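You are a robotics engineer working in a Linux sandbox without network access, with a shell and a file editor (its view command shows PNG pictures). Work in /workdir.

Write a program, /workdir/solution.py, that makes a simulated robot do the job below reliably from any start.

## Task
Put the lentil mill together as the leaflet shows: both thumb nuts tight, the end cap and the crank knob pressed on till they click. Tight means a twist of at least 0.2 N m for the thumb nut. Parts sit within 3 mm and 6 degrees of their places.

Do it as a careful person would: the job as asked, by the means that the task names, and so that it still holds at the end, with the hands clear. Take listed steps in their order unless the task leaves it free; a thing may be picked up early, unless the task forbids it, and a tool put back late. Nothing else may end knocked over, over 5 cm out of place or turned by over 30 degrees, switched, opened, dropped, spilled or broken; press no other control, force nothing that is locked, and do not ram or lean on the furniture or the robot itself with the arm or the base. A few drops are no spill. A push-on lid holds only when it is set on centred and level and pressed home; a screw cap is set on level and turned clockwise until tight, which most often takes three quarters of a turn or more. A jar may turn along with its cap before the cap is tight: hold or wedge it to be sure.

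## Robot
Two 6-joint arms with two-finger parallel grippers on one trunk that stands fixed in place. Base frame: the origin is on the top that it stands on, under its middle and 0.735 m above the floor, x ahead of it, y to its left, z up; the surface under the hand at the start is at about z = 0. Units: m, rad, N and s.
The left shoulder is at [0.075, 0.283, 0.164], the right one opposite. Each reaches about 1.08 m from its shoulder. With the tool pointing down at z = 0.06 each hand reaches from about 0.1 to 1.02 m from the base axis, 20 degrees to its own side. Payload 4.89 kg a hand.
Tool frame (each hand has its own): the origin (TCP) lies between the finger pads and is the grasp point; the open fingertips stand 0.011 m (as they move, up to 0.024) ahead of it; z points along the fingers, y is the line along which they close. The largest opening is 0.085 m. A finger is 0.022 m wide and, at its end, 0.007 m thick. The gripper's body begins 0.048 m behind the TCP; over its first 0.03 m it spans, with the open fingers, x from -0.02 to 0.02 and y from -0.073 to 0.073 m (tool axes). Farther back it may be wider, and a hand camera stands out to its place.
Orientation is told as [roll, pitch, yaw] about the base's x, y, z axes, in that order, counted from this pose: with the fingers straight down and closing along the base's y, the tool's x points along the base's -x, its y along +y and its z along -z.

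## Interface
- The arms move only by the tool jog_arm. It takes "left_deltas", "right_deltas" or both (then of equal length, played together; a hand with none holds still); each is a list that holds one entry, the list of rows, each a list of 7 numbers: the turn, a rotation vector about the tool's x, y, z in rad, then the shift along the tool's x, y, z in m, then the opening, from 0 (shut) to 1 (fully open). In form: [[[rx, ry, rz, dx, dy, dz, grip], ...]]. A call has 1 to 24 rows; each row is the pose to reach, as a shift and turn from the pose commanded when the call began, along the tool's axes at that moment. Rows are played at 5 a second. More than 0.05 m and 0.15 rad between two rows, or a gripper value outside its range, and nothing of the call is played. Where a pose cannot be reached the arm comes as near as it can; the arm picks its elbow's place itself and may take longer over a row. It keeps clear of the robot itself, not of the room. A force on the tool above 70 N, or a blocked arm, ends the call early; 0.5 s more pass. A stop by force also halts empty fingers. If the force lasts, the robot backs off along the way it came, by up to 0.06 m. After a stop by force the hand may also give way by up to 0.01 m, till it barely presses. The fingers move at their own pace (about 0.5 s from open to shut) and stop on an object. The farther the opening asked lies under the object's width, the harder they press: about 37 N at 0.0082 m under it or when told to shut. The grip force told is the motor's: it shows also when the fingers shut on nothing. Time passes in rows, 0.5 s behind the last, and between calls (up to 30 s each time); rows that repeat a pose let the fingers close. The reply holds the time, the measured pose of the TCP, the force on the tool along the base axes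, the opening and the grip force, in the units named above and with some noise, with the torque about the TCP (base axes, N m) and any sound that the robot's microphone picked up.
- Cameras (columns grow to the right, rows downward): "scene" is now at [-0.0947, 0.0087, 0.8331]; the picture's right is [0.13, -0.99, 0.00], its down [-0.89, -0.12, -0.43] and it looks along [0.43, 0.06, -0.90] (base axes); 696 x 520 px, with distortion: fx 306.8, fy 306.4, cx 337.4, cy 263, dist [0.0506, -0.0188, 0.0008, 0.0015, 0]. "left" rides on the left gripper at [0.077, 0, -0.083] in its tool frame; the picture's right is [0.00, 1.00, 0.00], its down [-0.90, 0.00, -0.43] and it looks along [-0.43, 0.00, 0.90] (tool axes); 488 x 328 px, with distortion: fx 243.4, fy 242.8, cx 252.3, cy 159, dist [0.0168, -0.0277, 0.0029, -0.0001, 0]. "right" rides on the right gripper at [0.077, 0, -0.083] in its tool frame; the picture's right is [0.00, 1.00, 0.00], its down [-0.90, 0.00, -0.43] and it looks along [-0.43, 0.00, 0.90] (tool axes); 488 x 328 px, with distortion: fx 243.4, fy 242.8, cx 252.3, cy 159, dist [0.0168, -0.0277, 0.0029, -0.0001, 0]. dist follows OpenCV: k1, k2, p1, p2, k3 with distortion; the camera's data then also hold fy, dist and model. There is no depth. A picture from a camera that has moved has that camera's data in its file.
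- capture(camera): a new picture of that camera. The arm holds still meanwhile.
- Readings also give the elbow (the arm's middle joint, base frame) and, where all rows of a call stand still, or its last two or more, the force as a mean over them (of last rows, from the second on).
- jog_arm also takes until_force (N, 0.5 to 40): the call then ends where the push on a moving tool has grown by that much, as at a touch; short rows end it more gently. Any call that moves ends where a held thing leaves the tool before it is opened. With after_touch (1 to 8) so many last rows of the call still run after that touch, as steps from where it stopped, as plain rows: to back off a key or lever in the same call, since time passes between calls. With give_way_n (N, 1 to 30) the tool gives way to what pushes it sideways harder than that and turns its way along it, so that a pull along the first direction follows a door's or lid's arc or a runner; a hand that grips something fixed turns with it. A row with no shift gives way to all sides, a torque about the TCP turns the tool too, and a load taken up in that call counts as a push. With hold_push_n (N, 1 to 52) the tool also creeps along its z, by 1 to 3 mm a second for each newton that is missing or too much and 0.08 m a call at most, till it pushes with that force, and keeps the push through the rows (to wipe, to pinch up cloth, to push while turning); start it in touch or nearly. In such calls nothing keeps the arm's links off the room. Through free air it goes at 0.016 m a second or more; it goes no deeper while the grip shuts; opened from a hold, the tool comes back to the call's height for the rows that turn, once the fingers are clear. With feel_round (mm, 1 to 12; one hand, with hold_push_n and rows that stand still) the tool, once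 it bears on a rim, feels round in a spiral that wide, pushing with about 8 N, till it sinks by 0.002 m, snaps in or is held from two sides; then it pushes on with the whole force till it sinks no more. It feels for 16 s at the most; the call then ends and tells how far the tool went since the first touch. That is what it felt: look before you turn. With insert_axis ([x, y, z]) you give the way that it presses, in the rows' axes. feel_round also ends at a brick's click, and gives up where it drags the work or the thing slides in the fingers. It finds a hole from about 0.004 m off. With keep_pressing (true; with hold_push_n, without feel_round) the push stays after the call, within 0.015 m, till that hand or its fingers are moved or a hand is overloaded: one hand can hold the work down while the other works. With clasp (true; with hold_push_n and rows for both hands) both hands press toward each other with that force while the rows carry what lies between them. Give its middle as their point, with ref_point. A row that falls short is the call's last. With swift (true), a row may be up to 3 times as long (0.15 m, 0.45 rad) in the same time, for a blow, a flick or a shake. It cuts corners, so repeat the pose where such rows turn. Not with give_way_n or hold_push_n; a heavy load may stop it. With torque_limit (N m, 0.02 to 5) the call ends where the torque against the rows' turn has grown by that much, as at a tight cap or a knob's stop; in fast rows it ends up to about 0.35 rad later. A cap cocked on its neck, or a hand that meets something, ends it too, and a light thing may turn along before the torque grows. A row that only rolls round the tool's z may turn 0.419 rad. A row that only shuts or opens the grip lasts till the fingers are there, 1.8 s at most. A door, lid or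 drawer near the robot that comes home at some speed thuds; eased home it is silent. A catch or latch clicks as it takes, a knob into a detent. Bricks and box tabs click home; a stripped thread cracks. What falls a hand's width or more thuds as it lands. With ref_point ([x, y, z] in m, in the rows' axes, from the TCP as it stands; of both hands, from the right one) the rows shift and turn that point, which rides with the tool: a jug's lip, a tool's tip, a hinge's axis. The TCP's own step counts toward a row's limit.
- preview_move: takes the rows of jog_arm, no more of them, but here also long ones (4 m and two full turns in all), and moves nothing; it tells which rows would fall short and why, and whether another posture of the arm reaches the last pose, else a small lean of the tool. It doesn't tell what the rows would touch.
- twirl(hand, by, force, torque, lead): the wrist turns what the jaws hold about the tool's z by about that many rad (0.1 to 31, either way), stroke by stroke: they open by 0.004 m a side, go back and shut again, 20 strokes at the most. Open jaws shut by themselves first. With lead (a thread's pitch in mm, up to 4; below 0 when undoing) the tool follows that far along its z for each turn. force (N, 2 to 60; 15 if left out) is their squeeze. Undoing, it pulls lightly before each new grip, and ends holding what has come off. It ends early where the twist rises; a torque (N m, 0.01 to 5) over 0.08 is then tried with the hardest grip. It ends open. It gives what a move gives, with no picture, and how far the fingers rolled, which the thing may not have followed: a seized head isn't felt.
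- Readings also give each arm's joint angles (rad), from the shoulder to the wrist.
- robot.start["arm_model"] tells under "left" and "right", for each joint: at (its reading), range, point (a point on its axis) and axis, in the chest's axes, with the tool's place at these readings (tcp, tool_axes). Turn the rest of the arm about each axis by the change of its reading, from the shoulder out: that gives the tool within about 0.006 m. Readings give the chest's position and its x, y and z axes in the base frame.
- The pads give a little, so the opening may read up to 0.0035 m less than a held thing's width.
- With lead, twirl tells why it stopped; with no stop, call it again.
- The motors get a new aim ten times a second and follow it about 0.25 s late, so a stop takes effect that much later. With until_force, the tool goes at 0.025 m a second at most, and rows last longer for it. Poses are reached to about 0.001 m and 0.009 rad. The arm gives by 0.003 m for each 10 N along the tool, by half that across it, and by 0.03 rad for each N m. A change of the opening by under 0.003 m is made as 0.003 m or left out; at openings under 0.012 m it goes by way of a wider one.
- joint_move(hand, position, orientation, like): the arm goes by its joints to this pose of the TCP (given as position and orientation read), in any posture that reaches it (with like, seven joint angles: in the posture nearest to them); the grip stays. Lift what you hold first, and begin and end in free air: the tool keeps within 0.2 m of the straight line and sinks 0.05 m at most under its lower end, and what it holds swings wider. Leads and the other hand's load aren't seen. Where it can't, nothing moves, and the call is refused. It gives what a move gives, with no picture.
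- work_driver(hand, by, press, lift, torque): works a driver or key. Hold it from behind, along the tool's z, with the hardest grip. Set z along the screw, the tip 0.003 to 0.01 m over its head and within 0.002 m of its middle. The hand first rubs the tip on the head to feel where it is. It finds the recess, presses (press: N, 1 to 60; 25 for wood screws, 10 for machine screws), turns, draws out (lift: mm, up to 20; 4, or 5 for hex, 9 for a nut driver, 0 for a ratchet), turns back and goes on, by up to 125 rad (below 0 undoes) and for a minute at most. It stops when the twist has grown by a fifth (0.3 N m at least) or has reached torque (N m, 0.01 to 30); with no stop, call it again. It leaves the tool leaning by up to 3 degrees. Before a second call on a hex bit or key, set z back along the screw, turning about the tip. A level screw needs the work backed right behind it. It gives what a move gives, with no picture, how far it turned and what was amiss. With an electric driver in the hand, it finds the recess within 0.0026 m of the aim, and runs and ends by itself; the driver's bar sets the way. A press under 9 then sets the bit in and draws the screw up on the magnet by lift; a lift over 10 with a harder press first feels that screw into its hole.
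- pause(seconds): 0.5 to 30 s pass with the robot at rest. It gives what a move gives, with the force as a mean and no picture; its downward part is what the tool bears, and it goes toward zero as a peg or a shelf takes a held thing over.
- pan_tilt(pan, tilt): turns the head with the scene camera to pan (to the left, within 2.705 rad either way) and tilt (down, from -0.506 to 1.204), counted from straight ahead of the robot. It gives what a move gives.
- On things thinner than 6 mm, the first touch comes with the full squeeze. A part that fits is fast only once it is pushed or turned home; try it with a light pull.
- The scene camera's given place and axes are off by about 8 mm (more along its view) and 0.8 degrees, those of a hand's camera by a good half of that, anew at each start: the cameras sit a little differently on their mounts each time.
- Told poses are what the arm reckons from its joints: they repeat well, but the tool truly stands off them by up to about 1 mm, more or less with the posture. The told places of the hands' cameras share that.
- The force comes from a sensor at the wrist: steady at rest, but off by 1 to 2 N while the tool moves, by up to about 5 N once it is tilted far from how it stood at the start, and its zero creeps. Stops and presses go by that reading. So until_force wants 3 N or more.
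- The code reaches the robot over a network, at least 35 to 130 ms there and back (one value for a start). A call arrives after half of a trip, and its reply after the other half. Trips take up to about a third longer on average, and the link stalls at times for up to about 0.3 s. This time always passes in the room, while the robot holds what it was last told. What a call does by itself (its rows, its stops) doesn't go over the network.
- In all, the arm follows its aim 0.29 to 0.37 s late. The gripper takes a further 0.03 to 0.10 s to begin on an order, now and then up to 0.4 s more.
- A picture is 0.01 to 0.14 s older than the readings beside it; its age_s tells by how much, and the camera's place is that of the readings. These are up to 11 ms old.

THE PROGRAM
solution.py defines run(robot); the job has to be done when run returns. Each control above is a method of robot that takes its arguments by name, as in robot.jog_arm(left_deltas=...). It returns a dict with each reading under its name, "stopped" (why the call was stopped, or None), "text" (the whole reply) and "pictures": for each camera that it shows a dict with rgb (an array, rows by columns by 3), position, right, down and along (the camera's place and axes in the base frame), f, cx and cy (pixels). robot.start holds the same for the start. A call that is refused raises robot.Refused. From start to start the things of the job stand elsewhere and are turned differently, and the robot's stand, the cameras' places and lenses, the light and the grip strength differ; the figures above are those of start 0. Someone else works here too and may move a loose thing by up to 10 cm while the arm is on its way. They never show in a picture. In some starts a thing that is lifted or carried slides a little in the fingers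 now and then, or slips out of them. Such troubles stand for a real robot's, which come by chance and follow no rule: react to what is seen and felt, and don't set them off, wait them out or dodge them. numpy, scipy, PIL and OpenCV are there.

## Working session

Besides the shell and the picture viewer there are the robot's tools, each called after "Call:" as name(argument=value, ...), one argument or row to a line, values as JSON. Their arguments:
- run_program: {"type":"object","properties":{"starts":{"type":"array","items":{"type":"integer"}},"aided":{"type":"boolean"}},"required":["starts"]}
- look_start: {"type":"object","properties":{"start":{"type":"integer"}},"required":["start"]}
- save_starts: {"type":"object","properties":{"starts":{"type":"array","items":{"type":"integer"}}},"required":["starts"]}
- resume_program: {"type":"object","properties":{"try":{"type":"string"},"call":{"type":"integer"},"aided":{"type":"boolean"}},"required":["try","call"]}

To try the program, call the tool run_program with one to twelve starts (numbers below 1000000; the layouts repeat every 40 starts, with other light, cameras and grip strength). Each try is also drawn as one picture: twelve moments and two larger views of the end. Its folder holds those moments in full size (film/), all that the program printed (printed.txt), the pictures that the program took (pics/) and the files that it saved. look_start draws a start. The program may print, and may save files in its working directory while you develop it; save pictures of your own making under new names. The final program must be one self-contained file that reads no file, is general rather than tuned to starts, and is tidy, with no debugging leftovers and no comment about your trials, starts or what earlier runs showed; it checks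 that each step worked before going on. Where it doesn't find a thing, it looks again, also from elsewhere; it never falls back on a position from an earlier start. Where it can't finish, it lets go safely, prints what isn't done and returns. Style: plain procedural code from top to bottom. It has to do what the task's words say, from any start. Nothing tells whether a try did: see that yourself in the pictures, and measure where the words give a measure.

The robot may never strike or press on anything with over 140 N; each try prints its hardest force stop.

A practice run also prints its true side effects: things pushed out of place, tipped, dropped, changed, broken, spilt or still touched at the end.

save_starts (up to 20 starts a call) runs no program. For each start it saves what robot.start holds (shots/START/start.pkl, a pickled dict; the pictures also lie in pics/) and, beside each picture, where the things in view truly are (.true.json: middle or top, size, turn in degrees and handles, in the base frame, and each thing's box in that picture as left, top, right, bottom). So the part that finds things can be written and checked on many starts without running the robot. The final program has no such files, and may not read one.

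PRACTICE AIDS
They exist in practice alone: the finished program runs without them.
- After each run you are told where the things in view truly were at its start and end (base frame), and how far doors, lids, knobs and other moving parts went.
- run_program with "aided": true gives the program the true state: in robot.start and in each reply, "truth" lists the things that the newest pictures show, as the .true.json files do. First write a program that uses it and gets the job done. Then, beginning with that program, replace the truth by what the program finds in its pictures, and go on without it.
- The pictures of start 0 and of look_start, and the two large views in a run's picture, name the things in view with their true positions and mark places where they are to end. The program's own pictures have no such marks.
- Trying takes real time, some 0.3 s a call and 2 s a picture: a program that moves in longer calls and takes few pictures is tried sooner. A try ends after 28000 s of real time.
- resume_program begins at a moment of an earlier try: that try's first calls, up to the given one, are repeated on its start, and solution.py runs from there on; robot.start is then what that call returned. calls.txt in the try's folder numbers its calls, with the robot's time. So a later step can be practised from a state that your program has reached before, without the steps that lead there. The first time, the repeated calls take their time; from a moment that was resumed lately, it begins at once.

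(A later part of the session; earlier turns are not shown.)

Call:
run_program(
  starts=[224,225,226,227,228,229,230,231,232,233,234,235],
  aided=false,
)

```text
start 224: the program ran to its end; ended at 1303 s after 449 calls; force stops 0; side effects: none; picture: runs/038_start224/film.png
truly, at the start (base frame, m): mill body middle [0.277, 0.062, 0.056], turned -97.0 degrees; flour drawer middle [0.377, 0.538, 0.031], turned 177.0 degrees; mill spindle middle [0.317, 0.351, 0.071], turned -98.0 degrees; grinding cone middle [0.337, 0.223, 0.012], turned 93.0 degrees; grinding ring middle [0.239, 0.377, 0.023], turned -31.0 degrees; mill hopper middle [0.429, -0.275, 0.032], turned -115.0 degrees; spacer sleeve middle [0.374, -0.124, 0.016], turned -65.0 degrees; mill crank middle [0.328, -0.25, 0.021], turned -92.0 degrees; thumb nut middle [0.122, -0.236, 0.013], turned -81.0 degrees; thumb nut middle [0.452, 0.108, 0.013], turned 121.0 degrees; spindle end cap middle [0.325, -0.121, 0.02], turned -109.0 degrees; wooden crank knob middle [0.471, -0.1, 0.012], turned -17.0 degrees; lentil mill leaflet middle [0.631, 0.065, 0.133], turned -90.0 degrees; mill parts board middle [0.328, 0.43, 0.013], turned -98.0 degrees; mill parts board middle [0.323, -0.253, 0.005], turned -92.0 degrees
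truly, at the end (base frame, m): mill body middle [0.276, 0.062, 0.056], turned -97.0 degrees; flour drawer middle [0.277, 0.062, 0.029], turned -97.0 degrees; mill spindle middle [0.296, 0.059, 0.113], turned -157.0 degrees; grinding cone middle [0.296, 0.059, 0.083], turned 22.0 degrees; grinding ring middle [0.296, 0.06, 0.081], turned -97.0 degrees; mill hopper middle [0.296, 0.059, 0.116], turned -98.0 degrees; spacer sleeve middle [0.296, 0.059, 0.144], turned -45.0 degrees; mill crank middle [0.292, 0.022, 0.158], turned -97.0 degrees; thumb nut middle [0.287, -0.011, 0.112], turned -166.0 degrees; thumb nut middle [0.305, 0.13, 0.112], turned 31.0 degrees; spindle end cap middle [0.297, 0.059, 0.173], turned -88.0 degrees; wooden crank knob middle [0.287, -0.017, 0.172], turned 64.0 degrees
put on cone: the left arm stopped: stopped in row 9 (left hand): the held thing left the tool; the commanded pose is now the measured one

start 225: the program ran to its end; ended at 1650 s after 606 calls; force stops 0; side effects: none; picture: runs/038_start225/film.png
truly, at the start (base frame, m): mill body middle [0.307, 0.172, 0.056], turned -104.0 degrees; flour drawer middle [0.246, 0.578, 0.031], turned -102.0 degrees; mill spindle middle [0.322, 0.433, 0.071], turned -97.0 degrees; grinding cone middle [0.31, 0.319, 0.012], turned 173.0 degrees; grinding ring middle [0.497, 0.477, 0.019], turned 79.0 degrees; mill hopper middle [0.196, -0.202, 0.032], turned -16.0 degrees; spacer sleeve middle [0.446, 0.13, 0.006], turned -72.0 degrees; mill crank middle [0.33, -0.157, 0.021], turned -93.0 degrees; thumb nut middle [0.256, 0.024, 0.013], turned 31.0 degrees; thumb nut middle [0.317, -0.305, 0.013], turned 102.0 degrees; spindle end cap middle [0.312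, -0.248, 0.02], turned 154.0 degrees; wooden crank knob middle [0.215, -0.081, 0.024], turned -147.0 degrees; lentil mill leaflet middle [0.626, 0.2, 0.133], turned -90.0 degrees; mill parts board middle [0.325, -0.16, 0.005], turned -93.0 degrees; mill parts board middle [0.331, 0.513, 0.013], turned -97.0 degrees
truly, at the end (base frame, m): mill body middle [0.307, 0.173, 0.056], turned -104.0 degrees; flour drawer middle [0.308, 0.172, 0.029], turned -104.0 degrees; mill spindle middle [0.326, 0.167, 0.113], turned -164.0 degrees; grinding cone middle [0.326, 0.168, 0.083], turned 140.0 degrees; grinding ring middle [0.326, 0.168, 0.081], turned 76.0 degrees; mill hopper middle [0.327, 0.167, 0.116], turned 76.0 degrees; spacer sleeve middle [0.327, 0.167, 0.144], turned -54.0 degrees; mill crank middle [0.318, 0.13, 0.158], turned -104.0 degrees; thumb nut middle [0.309, 0.099, 0.112], turned 28.0 degrees; thumb nut middle [0.344, 0.236, 0.112], turned -99.0 degrees; spindle end cap middle [0.327, 0.166, 0.173], turned -147.0 degrees; wooden crank knob middle [0.308, 0.092, 0.172], turned -121.0 degrees
put on nut 1: the right arm stopped: stopped in row 15 (right hand): the held thing left the tool; the commanded pose is now the measured one
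put on nut 1: the right arm stopped: stopped in row 9 (right hand): the held thing left the tool; the commanded pose is now the measured one
put on nut 1: the left arm stopped: stopped in row 13 (left hand): the held thing left the tool; the commanded pose is now the measured one

start 226: the program ran to its end; ended at 1249 s after 457 calls; force stops 0; side effects: none; picture: runs/038_start226/film.png
truly, at the start (base frame, m): mill body middle [0.283, -0.103, 0.056], turned -66.0 degrees; flour drawer middle [0.431, 0.29, 0.031], turned 23.0 degrees; mill spindle middle [0.327, 0.131, 0.071], turned -91.0 degrees; grinding cone middle [0.447, 0.04, 0.012], turned -99.0 degrees; grinding ring middle [0.211, 0.23, 0.023], turned 111.0 degrees; mill hopper middle [0.452, -0.247, 0.029], turned -85.0 degrees; spacer sleeve middle [0.408, -0.371, 0.016], turned 110.0 degrees; mill crank middle [0.343, -0.431, 0.021], turned -86.0 degrees; thumb nut middle [0.292, -0.291, 0.013], turned -152.0 degrees; thumb nut middle [0.232, -0.412, 0.023], turned -30.0 degrees; spindle end cap middle [0.233, -0.586, 0.01], turned -100.0 degrees; wooden crank knob middle [0.346, -0.544, 0.024], turned -107.0 degrees; lentil mill leaflet middle [0.625, -0.134, 0.133], turned -89.0 degrees; napkin middle [0.282, -0.694, 0.022], its own corners [[0.389, -0.696, 0.006], [0.292, -0.658, 0.001], [0.171, -0.668, 0.001], [0.261, -0.752, 0.001]], 16% lying open; mill parts board middle [0.338, -0.434, 0.005], turned -86.0 degrees
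truly, at the end (base frame, m): mill body middle [0.283, -0.102, 0.056], turned -66.0 degrees; flour drawer middle [0.284, -0.102, 0.029], turned -66.0 degrees; mill spindle middle [0.302, -0.095, 0.113], turned -126.0 degrees; grinding cone middle [0.302, -0.095, 0.083], turned -124.0 degrees; grinding ring middle [0.301, -0.094, 0.081], turned 114.0 degrees; mill hopper middle [0.302, -0.095, 0.116], turned -66.0 degrees; spacer sleeve middle [0.302, -0.095, 0.144], turned 159.0 degrees; mill crank middle [0.317, -0.13, 0.158], turned -66.0 degrees; thumb nut middle [0.33, -0.159, 0.112], turned 161.0 degrees; thumb nut middle [0.273, -0.029, 0.112], turned -87.0 degrees; spindle end cap middle [0.302, -0.095, 0.173], turned -5.0 degrees; wooden crank knob middle [0.333, -0.165, 0.172], turned 52.0 degrees

start 227: the program ran to its end; ended at 1464 s after 546 calls; force stops 0; side effects: none; picture: runs/038_start227/film.png
truly, at the start (base frame, m): mill body middle [0.32, 0.218, 0.056], turned -90.0 degrees; flour drawer middle [0.472, 0.534, 0.031], turned 149.0 degrees; grinding ring middle [0.455, 0.383, 0.019], turned -161.0 degrees; mill hopper middle [0.478, -0.179, 0.029], turned 105.0 degrees; spacer sleeve middle [0.195, -0.174, 0.016], turned 146.0 degrees; mill crank middle [0.314, -0.156, 0.021], turned -90.0 degrees; thumb nut middle [0.234, 0.053, 0.013], turned 68.0 degrees; thumb nut middle [0.149, -0.228, 0.013], turned 167.0 degrees; spindle end cap middle [0.313, -0.012, 0.008], turned 0.0 degrees; wooden crank knob middle [0.352, -0.269, 0.023], turned 30.0 degrees; lentil mill leaflet middle [0.627, 0.203, 0.133], turned -91.0 degrees; mill parts board middle [0.34, 0.538, 0.013], turned -92.0 degrees; mill parts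 board middle [0.309, -0.159, 0.005], turned -90.0 degrees
truly, at the end (base frame, m): mill body middle [0.319, 0.218, 0.056], turned -89.0 degrees; flour drawer middle [0.32, 0.218, 0.029], turned -89.0 degrees; mill spindle middle [0.339, 0.218, 0.113], turned -150.0 degrees; grinding cone middle [0.339, 0.218, 0.083], turned -28.0 degrees; grinding ring middle [0.339, 0.218, 0.081], turned 151.0 degrees; mill hopper middle [0.339, 0.218, 0.116], turned 91.0 degrees; spacer sleeve middle [0.34, 0.217, 0.144], turned 175.0 degrees; mill crank middle [0.34, 0.179, 0.158], turned -90.0 degrees; thumb nut middle [0.338, 0.289, 0.112], turned -9.0 degrees; thumb nut middle [0.34, 0.147, 0.112], turned 145.0 degrees; spindle end cap middle [0.34, 0.217, 0.173], turned -99.0 degrees; wooden crank knob middle [0.34, 0.14, 0.171], turned -67.0 degrees
start drawer: the left arm stopped: stopped in row 6 (left hand): the held thing left the tool; the commanded pose is now the measured one

start 228: the program ran to its end; ended at 1292 s after 468 calls; force stops 0; side effects: none; picture: runs/038_start228/film.png
truly, at the start (base frame, m): mill body middle [0.269, -0.083, 0.056], turned -128.0 degrees; flour drawer middle [0.269, 0.353, 0.03], turned -113.0 degrees; mill spindle middle [0.343, 0.135, 0.071], turned -84.0 degrees; grinding cone middle [0.452, 0.254, 0.022], turned -22.0 degrees; grinding ring middle [0.213, 0.162, 0.023], turned 33.0 degrees; mill hopper middle [0.468, -0.425, 0.032], turned -161.0 degrees; spacer sleeve middle [0.477, -0.296, 0.016], turned 33.0 degrees; mill crank middle [0.328, -0.399, 0.021], turned -95.0 degrees; thumb nut middle [0.254, -0.367, 0.023], turned 23.0 degrees; thumb nut middle [0.403, -0.26, 0.013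], turned 37.0 degrees; lentil mill leaflet middle [0.625, -0.09, 0.133], turned -89.0 degrees; mill parts board middle [0.322, -0.402, 0.005], turned -95.0 degrees; mill parts board middle [0.335, 0.215, 0.013], turned -84.0 degrees
truly, at the end (base frame, m): mill body middle [0.269, -0.083, 0.056], turned -128.0 degrees; flour drawer middle [0.27, -0.084, 0.029], turned -128.0 degrees; grinding cone middle [0.284, -0.095, 0.083], turned -65.0 degrees; grinding ring middle [0.284, -0.096, 0.081], turned 52.0 degrees; mill hopper middle [0.284, -0.095, 0.116], turned -127.0 degrees; spacer sleeve middle [0.284, -0.096, 0.144], turned 72.0 degrees; mill crank middle [0.261, -0.126, 0.158], turned -127.0 degrees; thumb nut middle [0.328, -0.039, 0.112], turned -71.0 degrees; thumb nut middle [0.241, -0.152, 0.112], turned 72.0 degrees; spindle end cap middle [0.283, -0.096, 0.173], turned 127.0 degrees; wooden crank knob middle [0.238, -0.157, 0.172], turned 7.0 degrees

start 229: the program ran to its end; ended at 1257 s after 471 calls; force stops 0; side effects: none; picture: runs/038_start229/film.png
truly, at the start (base frame, m): mill body middle [0.317, -0.027, 0.056], turned -92.0 degrees; flour drawer middle [0.223, 0.372, 0.031], turned 68.0 degrees; mill spindle middle [0.326, 0.189, 0.071], turned -83.0 degrees; grinding cone middle [0.162, 0.208, 0.018], turned 3.0 degrees; grinding ring middle [0.343, 0.418, 0.02], turned 89.0 degrees; mill hopper middle [0.434, -0.338, 0.032], turned -41.0 degrees; spacer sleeve middle [0.412, -0.521, 0.006], turned 40.0 degrees; mill crank middle [0.319, -0.3, 0.021], turned -91.0 degrees; thumb nut middle [0.447, -0.206, 0.023], turned -140.0 degrees; thumb nut middle [0.462, -0.066, 0.013], turned 125.0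 degrees; wooden crank knob middle [0.192, -0.25, 0.024], turned -46.0 degrees; lentil mill leaflet middle [0.62, 0.003, 0.133], turned -90.0 degrees; mill parts board middle [0.317, 0.268, 0.013], turned -83.0 degrees
truly, at the end (base frame, m): mill body middle [0.317, -0.027, 0.056], turned -92.0 degrees; flour drawer middle [0.318, -0.027, 0.029], turned -92.0 degrees; mill spindle middle [0.337, -0.028, 0.113], turned -152.0 degrees; grinding ring middle [0.4, 0.188, 0.023], turned 33.0 degrees; mill hopper middle [0.337, -0.027, 0.116], turned 88.0 degrees; spacer sleeve middle [0.337, -0.027, 0.144], turned 118.0 degrees; mill crank middle [0.336, -0.065, 0.158], turned -92.0 degrees; thumb nut middle [0.334, -0.099, 0.112], turned 143.0 degrees; thumb nut middle [0.339, 0.043, 0.112], turned 51.0 degrees; spindle end cap middle [0.337, -0.028, 0.173], turned 151.0 degrees; wooden crank knob middle [0.334, -0.104, 0.172], turned -150.0 degrees
put on ring: the left arm stopped: stopped in row 19 (left hand): the held thing left the tool; the commanded pose is now the measured one

start 230: the program ran to its end; ended at 1381 s after 510 calls; force stops 0; side effects: none; picture: runs/038_start230/film.png
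truly, at the start (base frame, m): mill body middle [0.325, 0.052, 0.056], turned -93.0 degrees; flour drawer middle [0.386, 0.348, 0.031], turned 93.0 degrees; mill spindle middle [0.34, 0.261, 0.071], turned -90.0 degrees; grinding cone middle [0.181, 0.125, 0.012], turned -70.0 degrees; mill hopper middle [0.176, -0.15, 0.029], turned 11.0 degrees; spacer sleeve middle [0.244, -0.303, 0.016], turned -176.0 degrees; mill crank middle [0.315, -0.293, 0.021], turned -89.0 degrees; thumb nut middle [0.204, 0.016, 0.013], turned -88.0 degrees; thumb nut middle [0.305, -0.402, 0.023], turned -149.0 degrees; wooden crank knob middle [0.375, -0.214, 0.023], turned -55.0 degrees; lentil mill leaflet middle [0.625, 0.032, 0.133], turned -92.0 degrees; napkin middle [0.282, -0.544, 0.022], its own corners [[0.389, -0.546, 0.006], [0.291, -0.508, 0.001], [0.171, -0.518, 0.001], [0.261, -0.602, 0.001]], 16% lying open; mill parts board middle [0.31, -0.296, 0.005], turned -89.0 degrees
truly, at the end (base frame, m): mill body middle [0.324, 0.051, 0.056], turned -93.0 degrees; flour drawer middle [0.325, 0.051, 0.029], turned -93.0 degrees; mill spindle middle [0.344, 0.051, 0.113], turned -152.0 degrees; grinding ring middle [0.344, 0.05, 0.081], turned -153.0 degrees; mill hopper middle [0.345, 0.051, 0.116], turned 87.0 degrees; spacer sleeve middle [0.344, 0.051, 0.144], turned -164.0 degrees; mill crank middle [0.343, 0.013, 0.159], turned -92.0 degrees; thumb nut middle [0.348, 0.121, 0.112], turned 170.0 degrees; thumb nut middle [0.341, -0.02, 0.112], turned -110.0 degrees; spindle end cap middle [0.344, 0.05, 0.173], turned -153.0 degrees; wooden crank knob middle [0.341, -0.026, 0.172], turned 84.0 degrees

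start 231: the program ran to its end; ended at 1306 s after 490 calls; force stops 0; side effects: none; picture: runs/038_start231/film.png
truly, at the start (base frame, m): mill body middle [0.317, -0.028, 0.056], turned -85.0 degrees; flour drawer middle [0.25, 0.36, 0.031], turned 133.0 degrees; mill spindle middle [0.285, 0.231, 0.071], turned -104.0 degrees; grinding cone middle [0.4, 0.169, 0.022], turned 47.0 degrees; grinding ring middle [0.329, 0.471, 0.018], turned 178.0 degrees; mill hopper middle [0.424, -0.318, 0.032], turned -108.0 degrees; spacer sleeve middle [0.147, -0.088, 0.006], turned 85.0 degrees; mill crank middle [0.345, -0.318, 0.021], turned -91.0 degrees; thumb nut middle [0.232, -0.189, 0.023], turned 94.0 degrees; thumb nut middle [0.183, -0.234, 0.013], turned -3.0 degrees; spindle end cap middle [0.187, -0.079, 0.01], turned -60.0 degrees; lentil mill leaflet middle [0.632, 0.015, 0.133], turned -89.0 degrees; mill parts board middle [0.34, -0.321, 0.005], turned -91.0 degrees; mill parts board middle [0.304, 0.309, 0.013], turned -104.0 degrees; napkin middle [0.281, -0.594, 0.022], its own corners [[0.389, -0.596, 0.006], [0.291, -0.558, 0.001], [0.171, -0.568, 0.001], [0.26, -0.652, 0.001]], 16% lying open
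truly, at the end (base frame, m): mill body middle [0.317, -0.028, 0.056], turned -85.0 degrees; flour drawer middle [0.318, -0.028, 0.029], turned -85.0 degrees; mill spindle middle [0.337, -0.027, 0.113], turned -144.0 degrees; grinding cone middle [0.337, -0.027, 0.083], turned 32.0 degrees; grinding ring middle [0.337, -0.027, 0.081], turned 95.0 degrees; mill hopper middle [0.337, -0.026, 0.116], turned -86.0 degrees; spacer sleeve middle [0.337, -0.027, 0.144], turned 42.0 degrees; mill crank middle [0.341, -0.064, 0.158], turned -84.0 degrees; thumb nut middle [0.343, -0.097, 0.112], turned 95.0 degrees; thumb nut middle [0.331, 0.044, 0.112], turned -80.0 degrees; spindle end cap middle [0.338, -0.027, 0.173], turned -90.0 degrees; wooden crank knob middle [0.345, -0.103, 0.172], turned -178.0 degrees

start 232: the program ran to its end; ended at 1335 s after 506 calls; force stops 0; side effects: none; picture: runs/038_start232/film.png
truly, at the start (base frame, m): mill body middle [0.321, -0.065, 0.056], turned -81.0 degrees; flour drawer middle [0.336, 0.328, 0.031], turned -60.0 degrees; mill spindle middle [0.314, 0.15, 0.071], turned -97.0 degrees; grinding cone middle [0.445, 0.211, 0.022], turned -160.0 degrees; grinding ring middle [0.408, 0.099, 0.023], turned 151.0 degrees; mill hopper middle [0.462, -0.39, 0.032], turned -73.0 degrees; mill crank middle [0.32, -0.388, 0.021], turned -76.0 degrees; thumb nut middle [0.313, -0.271, 0.023], turned -6.0 degrees; spindle end cap middle [0.243, -0.569, 0.008], turned -162.0 degrees; wooden crank knob middle [0.291, -0.577, 0.012], turned -85.0 degrees; lentil mill leaflet middle [0.611, -0.05, 0.133], turned -91.0 degrees; napkin middle [0.281, -0.644, 0.021], its own corners [[0.389, -0.647,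 0.006], [0.291, -0.608, 0.001], [0.17, -0.618, 0.001], [0.26, -0.702, 0.001]], 16% lying open; mill parts board middle [0.323, 0.229, 0.013], turned -97.0 degrees
truly, at the end (base frame, m): mill body middle [0.321, -0.065, 0.056], turned -81.0 degrees; flour drawer middle [0.322, -0.065, 0.029], turned -81.0 degrees; mill spindle middle [0.341, -0.063, 0.113], turned -141.0 degrees; grinding ring middle [0.341, -0.062, 0.081], turned 99.0 degrees; mill hopper middle [0.341, -0.063, 0.116], turned -81.0 degrees; spacer sleeve middle [0.342, -0.063, 0.144], turned 36.0 degrees; mill crank middle [0.347, -0.101, 0.158], turned -81.0 degrees; thumb nut middle [0.33, 0.008, 0.112], turned -34.0 degrees; thumb nut middle [0.352, -0.132, 0.112], turned 7.0 degrees; spindle end cap middle [0.341, -0.064, 0.173], turned -120.0 degrees; wooden crank knob middle [0.354, -0.139, 0.171], turned -46.0 degrees
start drawer: the drawer is not to be seen in the fingers
start drawer: the drawer is no longer where it was

start 233: the program ran to its end; ended at 1186 s after 451 calls; force stops 0; side effects: none; picture: runs/038_start233/film.png
truly, at the start (base frame, m): mill body middle [0.318, -0.083, 0.056], turned -79.0 degrees; flour drawer middle [0.253, 0.351, 0.031], turned 140.0 degrees; mill spindle middle [0.339, 0.19, 0.071], turned -87.0 degrees; grinding cone middle [0.447, 0.17, 0.022], turned -123.0 degrees; grinding ring middle [0.245, 0.196, 0.023], turned -172.0 degrees; mill hopper middle [0.401, -0.407, 0.032], turned 91.0 degrees; spacer sleeve middle [0.421, 0.057, 0.006], turned -54.0 degrees; mill crank middle [0.337, -0.38, 0.021], turned -87.0 degrees; thumb nut middle [0.173, -0.249, 0.013], turned 170.0 degrees; thumb nut middle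 [0.516, -0.313, 0.013], turned -158.0 degrees; wooden crank knob middle [0.21, -0.396, 0.024], turned 156.0 degrees; lentil mill leaflet middle [0.629, -0.058, 0.133], turned -88.0 degrees; mill parts board middle [0.332, -0.383, 0.005], turned -87.0 degrees; mill parts board middle [0.335, 0.269, 0.013], turned -87.0 degrees
truly, at the end (base frame, m): mill body middle [0.318, -0.083, 0.056], turned -79.0 degrees; flour drawer middle [0.319, -0.083, 0.029], turned -79.0 degrees; mill spindle middle [0.337, -0.079, 0.113], turned -140.0 degrees; grinding cone middle [0.337, -0.079, 0.083], turned -142.0 degrees; grinding ring middle [0.337, -0.079, 0.081], turned 161.0 degrees; mill hopper middle [0.338, -0.078, 0.116], turned 101.0 degrees; spacer sleeve middle [0.337, -0.079, 0.144], turned -79.0 degrees; mill crank middle [0.344, -0.116, 0.159], turned -80.0 degrees; thumb nut middle [0.324, -0.009, 0.112], turned 60.0 degrees; thumb nut middle [0.351, -0.149, 0.112], turned -135.0 degrees; spindle end cap middle [0.338, -0.079, 0.173], turned 120.0 degrees; wooden crank knob middle [0.351, -0.154, 0.172], turned 175.0 degrees

start 234: the program ran to its end; ended at 1180 s after 440 calls; force stops 0; side effects: none; picture: runs/038_start234/film.png
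truly, at the start (base frame, m): mill body middle [0.319, -0.108, 0.056], turned -81.0 degrees; flour drawer middle [0.284, 0.11, 0.031], turned 3.0 degrees; mill spindle middle [0.343, 0.113, 0.071], turned -85.0 degrees; grinding cone middle [0.176, 0.121, 0.017], turned -97.0 degrees; grinding ring middle [0.177, -0.005, 0.013], turned 170.0 degrees; mill hopper middle [0.393, -0.36, 0.032], turned -109.0 degrees; spacer sleeve middle [0.465, -0.107, 0.006], turned -169.0 degrees; mill crank middle [0.306, -0.447, 0.021], turned -96.0 degrees; thumb nut middle [0.173, -0.327, 0.023], turned 21.0 degrees; thumb nut middle [0.283, -0.537, 0.023], turned -25.0 degrees; spindle end cap middle [0.168, -0.533, 0.02], turned 45.0 degrees; wooden crank knob middle [0.281, -0.25, 0.013], turned -61.0 degrees; lentil mill leaflet middle [0.611, -0.087, 0.133], turned -90.0 degrees; napkin middle [0.282, -0.694, 0.022], its own corners [[0.389, -0.696, 0.006], [0.292, -0.658, 0.001], [0.171, -0.668, 0.001], [0.261, -0.752, 0.001]], 16% lying open; mill parts board middle [0.336, 0.193, 0.013], turned -85.0 degrees; mill parts board middle [0.301, -0.449, 0.005], turned -96.0 degrees
truly, at the end (base frame, m): mill body middle [0.318, -0.108, 0.056], turned -81.0 degrees; flour drawer middle [0.319, -0.108, 0.029], turned -81.0 degrees; grinding ring middle [0.338, -0.105, 0.081], turned 159.0 degrees; mill hopper middle [0.338, -0.104, 0.116], turned -81.0 degrees; spacer sleeve middle [0.338, -0.105, 0.144], turned -173.0 degrees; mill crank middle [0.345, -0.142, 0.158], turned -81.0 degrees; thumb nut middle [0.349, -0.175, 0.112], turned -5.0 degrees; thumb nut middle [0.326, -0.034, 0.112], turned -7.0 degrees; spindle end cap middle [0.339, -0.105, 0.173], turned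 84.0 degrees; wooden crank knob middle [0.351, -0.18, 0.172], turned -175.0 degrees

start 235: the program ran to its end; ended at 1233 s after 470 calls; force stops 0; side effects: none; picture: runs/038_start235/film.png
truly, at the start (base frame, m): mill body middle [0.301, 0.126, 0.056], turned -90.0 degrees; flour drawer middle [0.32, 0.549, 0.031], turned 144.0 degrees; mill spindle middle [0.312, 0.357, 0.071], turned -81.0 degrees; grinding cone middle [0.454, 0.223, 0.012], turned -163.0 degrees; grinding ring middle [0.212, 0.314, 0.023], turned -45.0 degrees; mill hopper middle [0.278, -0.386, 0.028], turned -3.0 degrees; spacer sleeve middle [0.19, -0.256, 0.016], turned 116.0 degrees; mill crank middle [0.325, -0.227, 0.021], turned -90.0 degrees; thumb nut middle [0.377, -0.051, 0.013], turned -76.0 degrees; thumb nut middle [0.154, -0.192, 0.013], turned -122.0 degrees; spindle end cap middle [0.226, -0.143, 0.02], turned -129.0 degrees; wooden crank knob middle [0.35, -0.022, 0.012], turned -134.0 degrees; lentil mill leaflet middle [0.59, 0.119, 0.133], turned -89.0 degrees; mill parts board middle [0.32, -0.23, 0.005], turned -90.0 degrees; mill parts board middle [0.3, 0.436, 0.013], turned -81.0 degrees
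truly, at the end (base frame, m): mill body middle [0.3, 0.126, 0.056], turned -90.0 degrees; flour drawer middle [0.301, 0.126, 0.029], turned -90.0 degrees; mill spindle middle [0.321, 0.126, 0.113], turned -90.0 degrees; grinding cone middle [0.321, 0.126, 0.083], turned -150.0 degrees; grinding ring middle [0.321, 0.126, 0.081], turned -30.0 degrees; mill hopper middle [0.321, 0.126, 0.116], turned 90.0 degrees; spacer sleeve middle [0.321, 0.126, 0.144], turned 105.0 degrees; mill crank middle [0.321, 0.088, 0.158], turned -90.0 degrees; thumb nut middle [0.32, 0.055, 0.112], turned -9.0 degrees; thumb nut middle [0.321, 0.197, 0.112], turned -141.0 degrees; spindle end cap middle [0.321, 0.125, 0.173], turned -121.0 degrees; wooden crank knob middle [0.32, 0.049, 0.172], turned -110.0 degrees
```

```bash
cd /workdir && cat runs/038_start229/printed.txt && grep -n "left the tool" runs/038_start229/calls.txt | head; sed -n 95,175p runs/038_start229/calls.txt | cut -c1-170; ls dev
```

```text
put on ring: the left arm stopped: stopped in row 19 (left hand): the held thing left the tool; the commanded pose is now the measured one
95 308.6 s jog_arm
96 310.9 s jog_arm
97 312.1 s jog_arm
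98 314.0 s jog_arm
99 319.1 s jog_arm
100 319.1 s capture
101 323.3 s jog_arm
102 326.9 s jog_arm
103 330.3 s jog_arm
104 331.2 s jog_arm
105 332.6 s jog_arm
106 334.5 s jog_arm
107 334.6 s capture
108 335.1 s preview_move
109 338.2 s jog_arm
110 339.6 s jog_arm
111 339.8 s capture
112 342.8 s preview_move
113 346.6 s jog_arm
114 350.4 s jog_arm
115 350.4 s capture
116 359.9 s jog_arm
117 360.1 s preview_move
118 363.9 s jog_arm
119 367.6 s jog_arm
120 368.6 s jog_arm
121 368.7 s capture
122 370.4 s jog_arm
123 372.8 s jog_arm
124 374.8 s jog_arm
125 376.8 s jog_arm
126 380.6 s jog_arm
127 380.8 s capture
128 383.5 s jog_arm
129 388.3 s jog_arm
130 392.8 s jog_arm
131 397.4 s jog_arm
132 398.3 s jog_arm
133 399.5 s jog_arm
134 401.4 s jog_arm
135 401.5 s capture
136 405.9 s jog_arm
137 409.6 s jog_arm
138 410.8 s jog_arm
139 410.9 s capture
140 416.8 s jog_arm
141 416.9 s capture
142 426.2 s jog_arm
143 430.1 s jog_arm
144 433.9 s jog_arm
145 434.8 s jog_arm
146 434.9 s capture
147 436.6 s jog_arm
148 438.9 s jog_arm
149 440.8 s jog_arm
150 442.8 s jog_arm
151 447.4 s jog_arm
152 448.4 s jog_arm
153 449.7 s jog_arm
154 451.7 s jog_arm
155 455.9 s jog_arm
156 461.4 s jog_arm
157 462.9 s jog_arm
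158 463.0 s capture
159 466.6 s jog_arm
160 466.6 s capture
161 472.0 s jog_arm
162 472.1 s capture
163 477.2 s jog_arm
164 477.2 s capture
165 483.8 s jog_arm
166 483.8 s capture
167 511.7 s jog_arm
168 514.7 s jog_arm
169 515.6 s jog_arm
170 515.7 s capture
171 517.6 s jog_arm
172 520.0 s jog_arm
173 521.8 s jog_arm
174 523.8 s jog_arm
175 528.3 s jog_arm
00_head.py
10_solid.py
11_models.py
12_rest.py
20_arm.py
25_world.py
30_move.py
40_see.py
42_search.py
45_look.py
46_find.py
47_survey.py
50_grasp.py
60_handle.py
70_steps.py
base.py
ex1.py
ex2.py
ex3.py
good_037.txt
kin0.py
x_data.py
x_drop.py
x_flip.py
x_lib.py
x_m0.py
x_m1.py
x_m2.py
x_m3.py
x_m4.py
x_m5.py
x_m6.py
x_m7.py
x_m8.py
x_prev.py
x_res.py
x_run.py
x_s.py
x_survey.py
```

View /workdir/runs/038_start229/film.png

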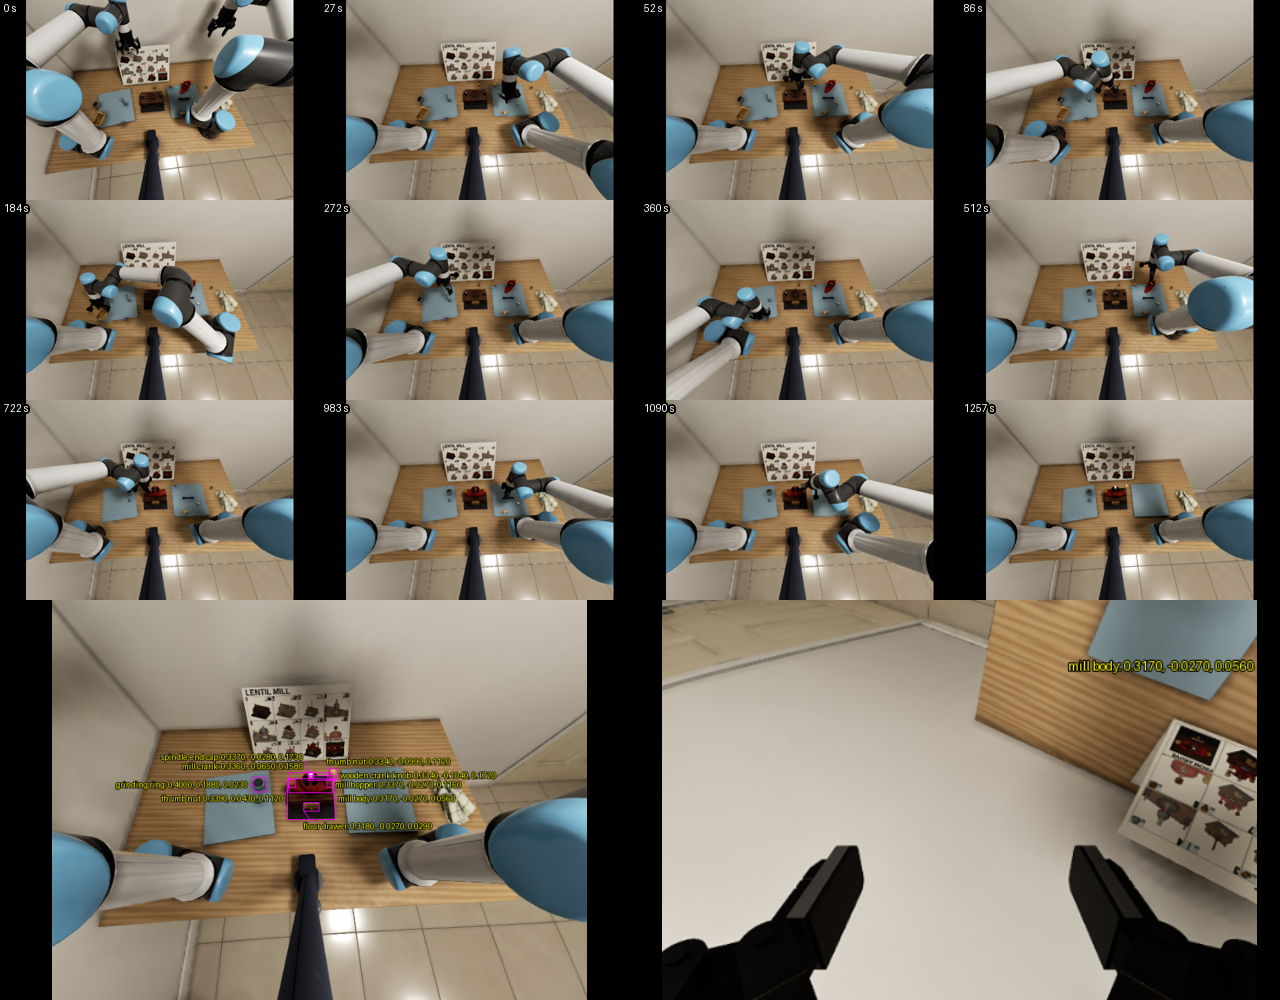

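```bash
cd /workdir && grep -n "^def " solution.py | tail -75
```

```text
1362:def likeness(name, pose, views):
1378:def fit_from(name, pose, views, reaches=(6, 4, 3, 2, 2, 1.5)):
1385:def grounded(name, pose, view):
1393:def upended(name, pose):
1397:def crossed(name, poses, views):
1414:def polished(name, pose, score, views):
1443:def ranked(fits):
1448:def improved(name, best, trials, views):
1454:def best_fit(name, views, wanted, tipped=False, guesses=(), floor=0.0):
1485:def middle_of(name):
1489:def on_table(point):
1493:def close_up(name, earlier=()):
1501:def whereabouts(name):
1519:def fit_near(name, views):
1526:def inspect(name):
1546:def move_mill(pose):
1557:def floor_grid(xs, ys):
1561:def table_middle(view, about):
1572:def spot_body():
1588:def table_tint(views):
1596:def find_footprints(views):
1623:def find_parts(sides, views):
1647:def survey():
1681:def jaw_opening(width):
1686:def grasps_of(kind):
1714:def clearance_cost(hand, name, poses, width, moves):
1735:def posture_cost(hand, poses, width):
1747:def best_stance(hand, name, poses, tools, widths, moves):
1765:def holds_on(hand, name, pose):
1774:def choose_grasp(hand, name, holds, goals, moves):
1795:def is_empty(hand):
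1800:def back_off(hand, width):
1807:def approach(hand, goal, width):
1815:def close_in(hand, name, goal, width):
1828:def pick(name, grasp, views):
1846:def carrying(hand, pose):
1851:def in_front_of_slot(points, margin):
1856:def free_spots(name):
1883:def places_for(name, most_lean=math.inf, count=6):
1902:def set_down(hand, pose):
1912:def set_aside(name, views, is_handy=lambda pose: True, **limits):
1927:def put_back(hand):
1942:def push_with_fingers(name, strokes):
1963:def shove(name):
1984:def loose_parts():
1988:def fetch(name, seat, moves):
2037:def dipped(angle):
2042:def seat_of(name):
2047:def mill_seen(view):
2061:def study_mill(view):
2065:def find_mill():
2077:def load_seen(hand, views, tilting):
2097:def note_hold(hand, pose):
2102:def watch(hand):
2127:def hover(hand, pose):
2139:def crank_seen(views):
2151:def offset_for(name, views):
2164:def slide_in(hand, seat, way_out, views):
2210:def note_seated(name, seat):
2216:def is_at(name, seat, hand=None):
2244:def leave_on(hand, seat):
2252:def start_drawer():
2270:def push_drawer():
2287:def put_on(name):
2302:def roll(hand, angle, sink=0.0, **options):
2308:def spin_of(hand):
2313:def twist_tight(hand):
2320:def tighten(name):
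2355:def press_on(name):
2381:def point_crank():
2412:def empty_hands():
2427:def title(step, *names):
2431:def persist(step, *arguments):
2451:def begin(robot):
2462:def run(robot):
```

```bash
cd /workdir && sed -n 1485,1545p solution.py && sed -n 1984,2060p solution.py && sed -n 2164,2301p solution.py && sed -n 2410,2469p solution.py
```

```text
def middle_of(name):
    return apply(now.things[name], model_of(name).middle)


def on_table(point):
    return 0.0 < point[0] < BACK_WALL and abs(point[1] - now.table_middle) < TABLE_WIDTH / 2 - 0.02


def close_up(name, earlier=()):
    """A picture of a part from near by, and from another side than the earlier ones."""
    point, distances = middle_of(name), model_of(name).radius + np.array([0.14, 0.17, 0.21, 0.26])
    cost_of = apart_from(earlier, point)
    return look(point, distances, [0.3, 0.55, 0.8], lambda ways, joints: cost_of(ways, joints) + abs(ways[:, 2] - 0.8),
                skip=[name])


def whereabouts(name):
    """Gives the poses where a part may be: its last one, then what pictures of the table and the mill show."""
    axis = now.things["body"][:2, 3]
    places = [(x, now.table_middle + y, 0) for x in (0.14, 0.31, 0.48) for y in np.arange(-0.5, 0.51, 0.2)]
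    floors = {"body": 0.07, "ring": 0.097, "hopper": 0.138, "spindle": 0.16}
    places += [(*axis, floor) for bearer, floor in floors.items() if bearer in ("body", *now.seated)]
    last = middle_of(name if name in now.things else "body")
    if name in now.things and hovering(name, now.things[name]) < 0.01:
        yield now.things[name]
    for place in [(*last[:2], 0), *sorted(places, key=lambda place: np.linalg.norm(place - last))]:
        now.things.pop(name, None)
        if view := next(filter(None, (overview(hand, place) for hand in hands_for(place))), None):
            wanted = (lambda point: np.linalg.norm(point[:2] - axis) < 0.1) if place[2] else on_table
            pose, score = best_fit(name, [view], wanted, tipped=True, floor=place[2])
            if score > 0.25:
                yield pose


def fit_near(name, views):
    """The best fit of a part near where it is thought to be, on the table or on the mill."""
    point, low = middle_of(name), apply(now.things[name], model_of(name).corners)[:, 2].min()
    return best_fit(name, views, lambda spot: np.linalg.norm(spot - point) < 0.05, True, [now.things[name]],
                    low if low > 0.05 else 0.0)


def inspect(name):
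    """Finds a loose part afresh in two close pictures, and gives them."""
    for guess in whereabouts(name):
        now.things[name], views = guess, []
        for _ in range(4):
            try:
                views = [*views[-1:], close_up(name, views[-1:])]
            except Failed:
                break
            pose, score = fit_near(name, views)
            scores = [likeness(name, pose, [view]) for view in views]
            if score < (0.2 if len(views) == 1 else 0.25):
                break
            now.things[name] = pose
            if len(views) == 2 and score > 0.35 and min(scores) > 0.25:
                now.things[name] = settled(name, pose, views)[0]
                return views
    raise Failed(f"the {name} is not to be found")


def loose_parts():
    return [name for name in SEATS if name in now.things and name not in now.seated]


def fetch(name, seat, moves):
    """Picks a part up in such a way that it can go to a seat, moving it or its neighbours first if need be.

    Seat and moves are told in the body's frame. Gives the hand, and the seat as the part will lie in it.
    """
    def grasp_from(pose, hand):
        body, holds = now.things["body"], holds_on(hand, name, pose)
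        firm = [column[holds[1] > 0.008] for column in holds]
        return choose_grasp(hand, name, firm, alike(name, body @ seat), body @ moves @ inverse(body))

    def is_handy(pose):
        return any(grasp_from(pose, hand) for hand in HANDS)

    def can_be_raised(pose):
        holds = {hand: holds_on(hand, name, pose) for hand in HANDS}
        return any(choose_grasp(hand, name, holds[hand], goals, LIFTS)
                   for goals in places_for(name, lean(pose) - 0.3, 1) for hand in HANDS)

    for other in loose_parts():
        if other != name and hovering(other, now.things[other]) > 0.01:
            inspect(other)
    for _ in range(5):
        views = inspect(name)
        for hand in hands_for(middle_of(name)):
            if grasp := grasp_from(now.things[name], hand):
                pick(name, grasp, views)
                return hand, inverse(now.things["body"]) @ grasp.goal
        clear_hands()
        gaps = {other: np.linalg.norm(middle_of(other) - middle_of(name)) - model_of(other).radius
                for other in loose_parts() if other not in (name, "spindle")}
        neighbours = [other for other in sorted(gaps, key=gaps.get) if gaps[other] < 0.07]
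        if not (set_aside(name, views, is_handy) or set_aside(name, views, most_lean=lean(now.things[name]) - 0.3)
                or set_aside(name, views, can_be_raised, count=3)
                or any(set_aside(other, inspect(other)) for other in neighbours) or shove(name)):
            break
    raise Failed(f"there is no way to take hold of the {name}")


# ---------------------------------------------------------------------------------------------
# Fitting parts to the mill
# ---------------------------------------------------------------------------------------------

# How far above its seat a part is clear of the mill, and how far above it the fingers let go.
CLEAR = {"spindle": 0.05, "cone": 0.116, "ring": 0.124, "hopper": 0.098, "nut": 0.03, "sleeve": 0.055,
         "crank": 0.045, "knob": 0.035, "cap": 0.032}
LET_GO = {"cone": 0.005, "nut": 0.0065}
HUB = SEATS["crank"] @ shift(z=0.006)


def dipped(angle):
    """The move, in the body's frame, of the crank as its far end dips."""
    return HUB @ turn("y", angle) @ inverse(HUB)


def seat_of(name):
    """Where a part ends up in the body's frame; the crank hangs a little on the spindle."""
    return dipped(0.07) @ SEATS[name] if name in ("crank", "knob") else SEATS[name]


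def mill_seen(view):
    """The pose of the mill in a view; as it was if too little shows. Notes when it is not there."""
    body = now.things["body"]
    if len(outline(view, "body", inverse(camera_pose(view)) @ body)) < 50:
        return body
    fits = [refine("body", body, [view], [0.002, 0.002, 0.01, 0.003, 0.003, 0.001], reaches)
            for reaches in ((5, 3, 2, 1.5), (16, 6, 4, 3, 2, 1.5))]
    pose, share = fits[1] if fits[1][1] > fits[0][1] + 0.03 else fits[0]
    if share < 0.25:
        now.mill_lost = True
        raise Failed("the mill is no longer where it was")
    return pose


def slide_in(hand, seat, way_out, views):
    """Moves a part to a seat from a shift away, both in the body's frame, and feels about where it sticks.

    Gives the seat as it turned out to lie.
    """
    load, axis = now.load[hand], unit(way_out[:3, 3])
    slack = 0.003 if kind_of(load.name) == "nut" else 0.004
    lattice = np.array(list(itertools.product(range(-3, 4), repeat=2))) @ [[1, 0], [0.5, 0.866]] * 0.0009
    sides = np.linalg.svd(axis[None])[2][1:]
    feints = [shift(*step @ sides) for step in sorted(lattice, key=np.linalg.norm)[1:31]]
    if load.name in ("cone", "crank"):
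        twists = turn("z", np.radians([8, -8, 16, -16, 25, -25, 4, -4, 30]))
        feints = [*twists[:2], *feints[:6], *twists[2:], *feints[6:18]]

    def tool_at(feint, height):
        return carrying(hand, now.things["body"] @ shift(*axis * height) @ feint @ goal)

    def short_by():
        return (inverse(now.things["body"]) @ now.things[load.name] - goal)[:3, 3] @ axis

    def push(feint, height):
        feel_to(hand, tool_at(feint, height), 5, 0.002)
        return short_by() < max(slack, height + 0.005)

    goal = offset_for(load.name, views) @ seat
    if hand_gap(tool_at(np.eye(4), 0)[None], load.width, [load.name])[0] < -0.002:
        raise Failed(f"the {load.name} has slid too far in the fingers")
    if arm_gap(hand, np.array([tool_at(np.eye(4), 0), tool_at(way_out, 0)])).min() < -0.008:
        raise Failed(f"the arm has no room to fit the {load.name}")
    go_straight(hand, tool_at(np.eye(4), way_out[:3, 3] @ axis), 0.5)
    load.way_out = now.aim[hand]
    if push(np.eye(4), -0.004):
        return goal
    jog(hand, [tool_at(np.eye(4), short_by() + 0.003)])
    goal = offset_for(load.name, watch(hand)) @ seat
    stuck = max(0.0, short_by() - 0.003)
    for feint in [np.eye(4), *feints]:
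        go_straight(hand, tool_at(feint, stuck + 0.003), 0.5)
        if push(feint, max(-0.004, stuck - 0.009)) and (stuck < 0.005 or push(shift(*feint[:3, 3]), -0.004)):
            return shift(*feint[:3, 3]) @ goal
        if short_by() < stuck - 0.004:
            stuck = short_by()
        jog(hand, [tool_at(feint, stuck + 0.003)])
    raise Failed(f"the {load.name} does not go in")


def note_seated(name, seat):
    now.things[name] = now.things["body"] @ seat
    if name not in now.seated:
        now.seated.append(name)


def is_at(name, seat, hand=None):
    """Whether pictures show a part at a seat, which is then noted: first that of the hand as it stands, then more."""
    known, views = now.things.get(name), []
    now.things[name] = now.things["body"] @ seat
    try:
        for number in range(3):
            views.append(take_view(hand) if hand and not number else close_up(name, views))
            study_mill(views[-1])
            swing = turn("z", heading(crank_seen(views[-1:])[0])) if name == "crank" else offset_for(name, views[-1:])
            place = now.things["body"] @ swing @ seat
            pose, share = refine(name, place, views[-1:], [0.02, 0.02, 0.04, 0.001, 0.001, 0.002])
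            miss = step_between(place, pose)
            is_near = np.abs(miss[3:]).max() < 0.003 and math.hypot(*miss[:2]) < 0.1
            if is_near and share > 0.32 + 50 * np.linalg.norm(miss[3:]):
                note_seated(name, swing @ seat)
                known = now.things[name]
                return True
            if share < 0.15 and not hand:
                break
        if name in now.seated:
            now.seated.remove(name)
        return False
    finally:
        now.things.pop(name)
        if known is not None:
            now.things[name] = known


def leave_on(hand, seat):
    """Lets go of a part on the mill and checks that it sits there."""
    name = now.load[hand].name
    back_off(hand, now.load[hand].width)
    if not is_at(name, seat, hand):
        raise Failed(f"the {name} does not sit in its place")


def start_drawer():
    """Sets the drawer half way into its slot."""
    half_in = shift(y=-0.045) @ SEATS["drawer"]
    if now.attempt and is_at("drawer", shift(y=0.003) @ half_in):
        return
    for name in loose_parts():
        if name != "drawer" and in_front_of_slot(middle_of(name)[None], model_of(name).radius)[0]:
            set_aside(name, inspect(name))
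    moves = np.array([shift(y=-0.016), shift(y=-0.052), shift(0, -0.06, 0.02)])
    hand, goal = fetch("drawer", shift(z=0.002) @ half_in, moves)
    views = hover(hand, moves[-1] @ goal)
    go_straight(hand, carrying(hand, now.things["body"] @ shift(z=0.002) @ moves[1] @ goal), 0.5)
    feel_to(hand, shift(z=-0.008) @ now.aim[hand], 3, 0.0008)
    goal[2, 3] = (inverse(now.things["body"]) @ now.things["drawer"])[2, 3] + 0.0008
    slide_in(hand, goal, moves[1], views)
    leave_on(hand, shift(y=0.003) @ half_in)


def push_drawer():
    """Pushes the drawer home by its knob with the side of the shut fingers."""
    body = now.things["body"]
    knob = apply(inverse(body) @ now.things["drawer"], [0, -0.0256, 0.024])
    start, home = knob[1] - 0.019, -0.05 - 0.0256 - 0.011
    pushers = [shift(z=knob[2]) @ turn("y", slant) @ turn("z", way) @ DOWN @ shift(z=0.009 - fingertip(0))
               for slant in np.radians([0, 20, -20, 40, -40]) for way in (math.pi / 2, -math.pi / 2)]
    strokes = [[body @ shift(y=y) @ pusher for y in (start, home + 0.004)] for pusher in pushers]
    made = push_with_fingers("drawer", strokes)
    if made is None:
        raise Failed("neither hand can get at the drawer")
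    left_out = home - start - made @ body[:3, 1]
    note_seated("drawer", shift(y=-left_out * (left_out > 0.0045)) @ SEATS["drawer"])
    if left_out > 0.0045:
        raise Failed("the drawer is not shut")


def put_on(name):
    """Sets a part on the mill from above."""
    kind = kind_of(name)
    seat = shift(z=LET_GO["nut"]) @ seat_of(name) if kind == "nut" else seat_of(name)
    if now.attempt and is_at(name, seat):
        return
    above = LET_GO.get(kind, 0.0)
    moves = np.array([shift(z=share * (CLEAR[kind] - above)) for share in (0.3, 1)])
    hand, goal = fetch(name, shift(z=above) @ SEATS[name], moves)
    views = hover(hand, moves[-1] @ goal)
    slide_in(hand, shift(z=0.003 * (name == "cone")) @ goal, moves[-1], views)
    jog(hand, [shift(z=0.0005) @ now.aim[hand]])
    leave_on(hand, seat)


# ---------------------------------------------------------------------------------------------

def empty_hands():
    """Frees the hands of whatever a step that broke off has left in them."""
    for hand in HANDS:
        now.aim[hand], width = tool_pose(hand), now.reading[hand + "_gripper_width"]
        if load := now.load[hand]:
            set_grip(hand, 0.0)
            if is_empty(hand):
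                now.dropped.add(load.name)
                back_off(hand, load.width)
            else:
                put_back(hand)
        elif now.opening[hand] == 0 and not is_empty(hand):
            back_off(hand, width)


def title(step, *names):
    return " ".join([step.__name__.replace("_", " "), *names])


def persist(step, *arguments):
    """Tries a step till it works, a few times at most; tells whether it did."""
    now.bumps = 0
    for now.attempt in range(8):
        try:
            empty_hands()
            if now.mill_lost:
                find_mill()
            step(*arguments)
            return True
        except (Failed, now.robot.Refused, LookupError, ValueError, cv2.error) as trouble:
            print(f"{title(step, *arguments)}: {trouble}")
    return False


STEPS = [(survey,), (start_drawer,), (push_drawer,), (put_on, "spindle"), (put_on, "cone"), (put_on, "ring"),
         (put_on, "hopper"), (put_on, "nut 1"), (tighten, "nut 1"), (put_on, "nut 2"), (tighten, "nut 2"),
         (put_on, "sleeve"), (put_on, "crank"), (press_on, "knob"), (press_on, "cap"), (point_crank,)]


def begin(robot):
    vars(now).update(
        robot=robot, reading=dict(robot.start), heard="", chance=np.random.default_rng(0), attempt=0, bumps=0,
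        opening=dict.fromkeys(HANDS, FULL_OPENING), load=dict.fromkeys(HANDS), parked=set(), things={}, seated=[],
        missed=[], dropped=set(), trail={}, laid=[], tint=dict.fromkeys((*HANDS, "scene"), (0, 0)),
        table_middle=0.0, surveyed=False, mill_lost=False)
    now.aim = {hand: tool_pose(hand) for hand in HANDS}
    glare = {hand: (robot.start["pictures"][hand]["rgb"].min(axis=2) > 245).mean() for hand in HANDS}
    now.blind = [hand for hand in HANDS if glare[hand] > max(0.25, glare[other_hand(hand)])]


def run(robot):
    begin(robot)
    for number, step in enumerate(STEPS):
        if not persist(*step):
            print("Not done:", ", ".join(title(*left) for left in STEPS[number:]))
            break
    now.mill_lost = False
    persist(clear_hands)
```

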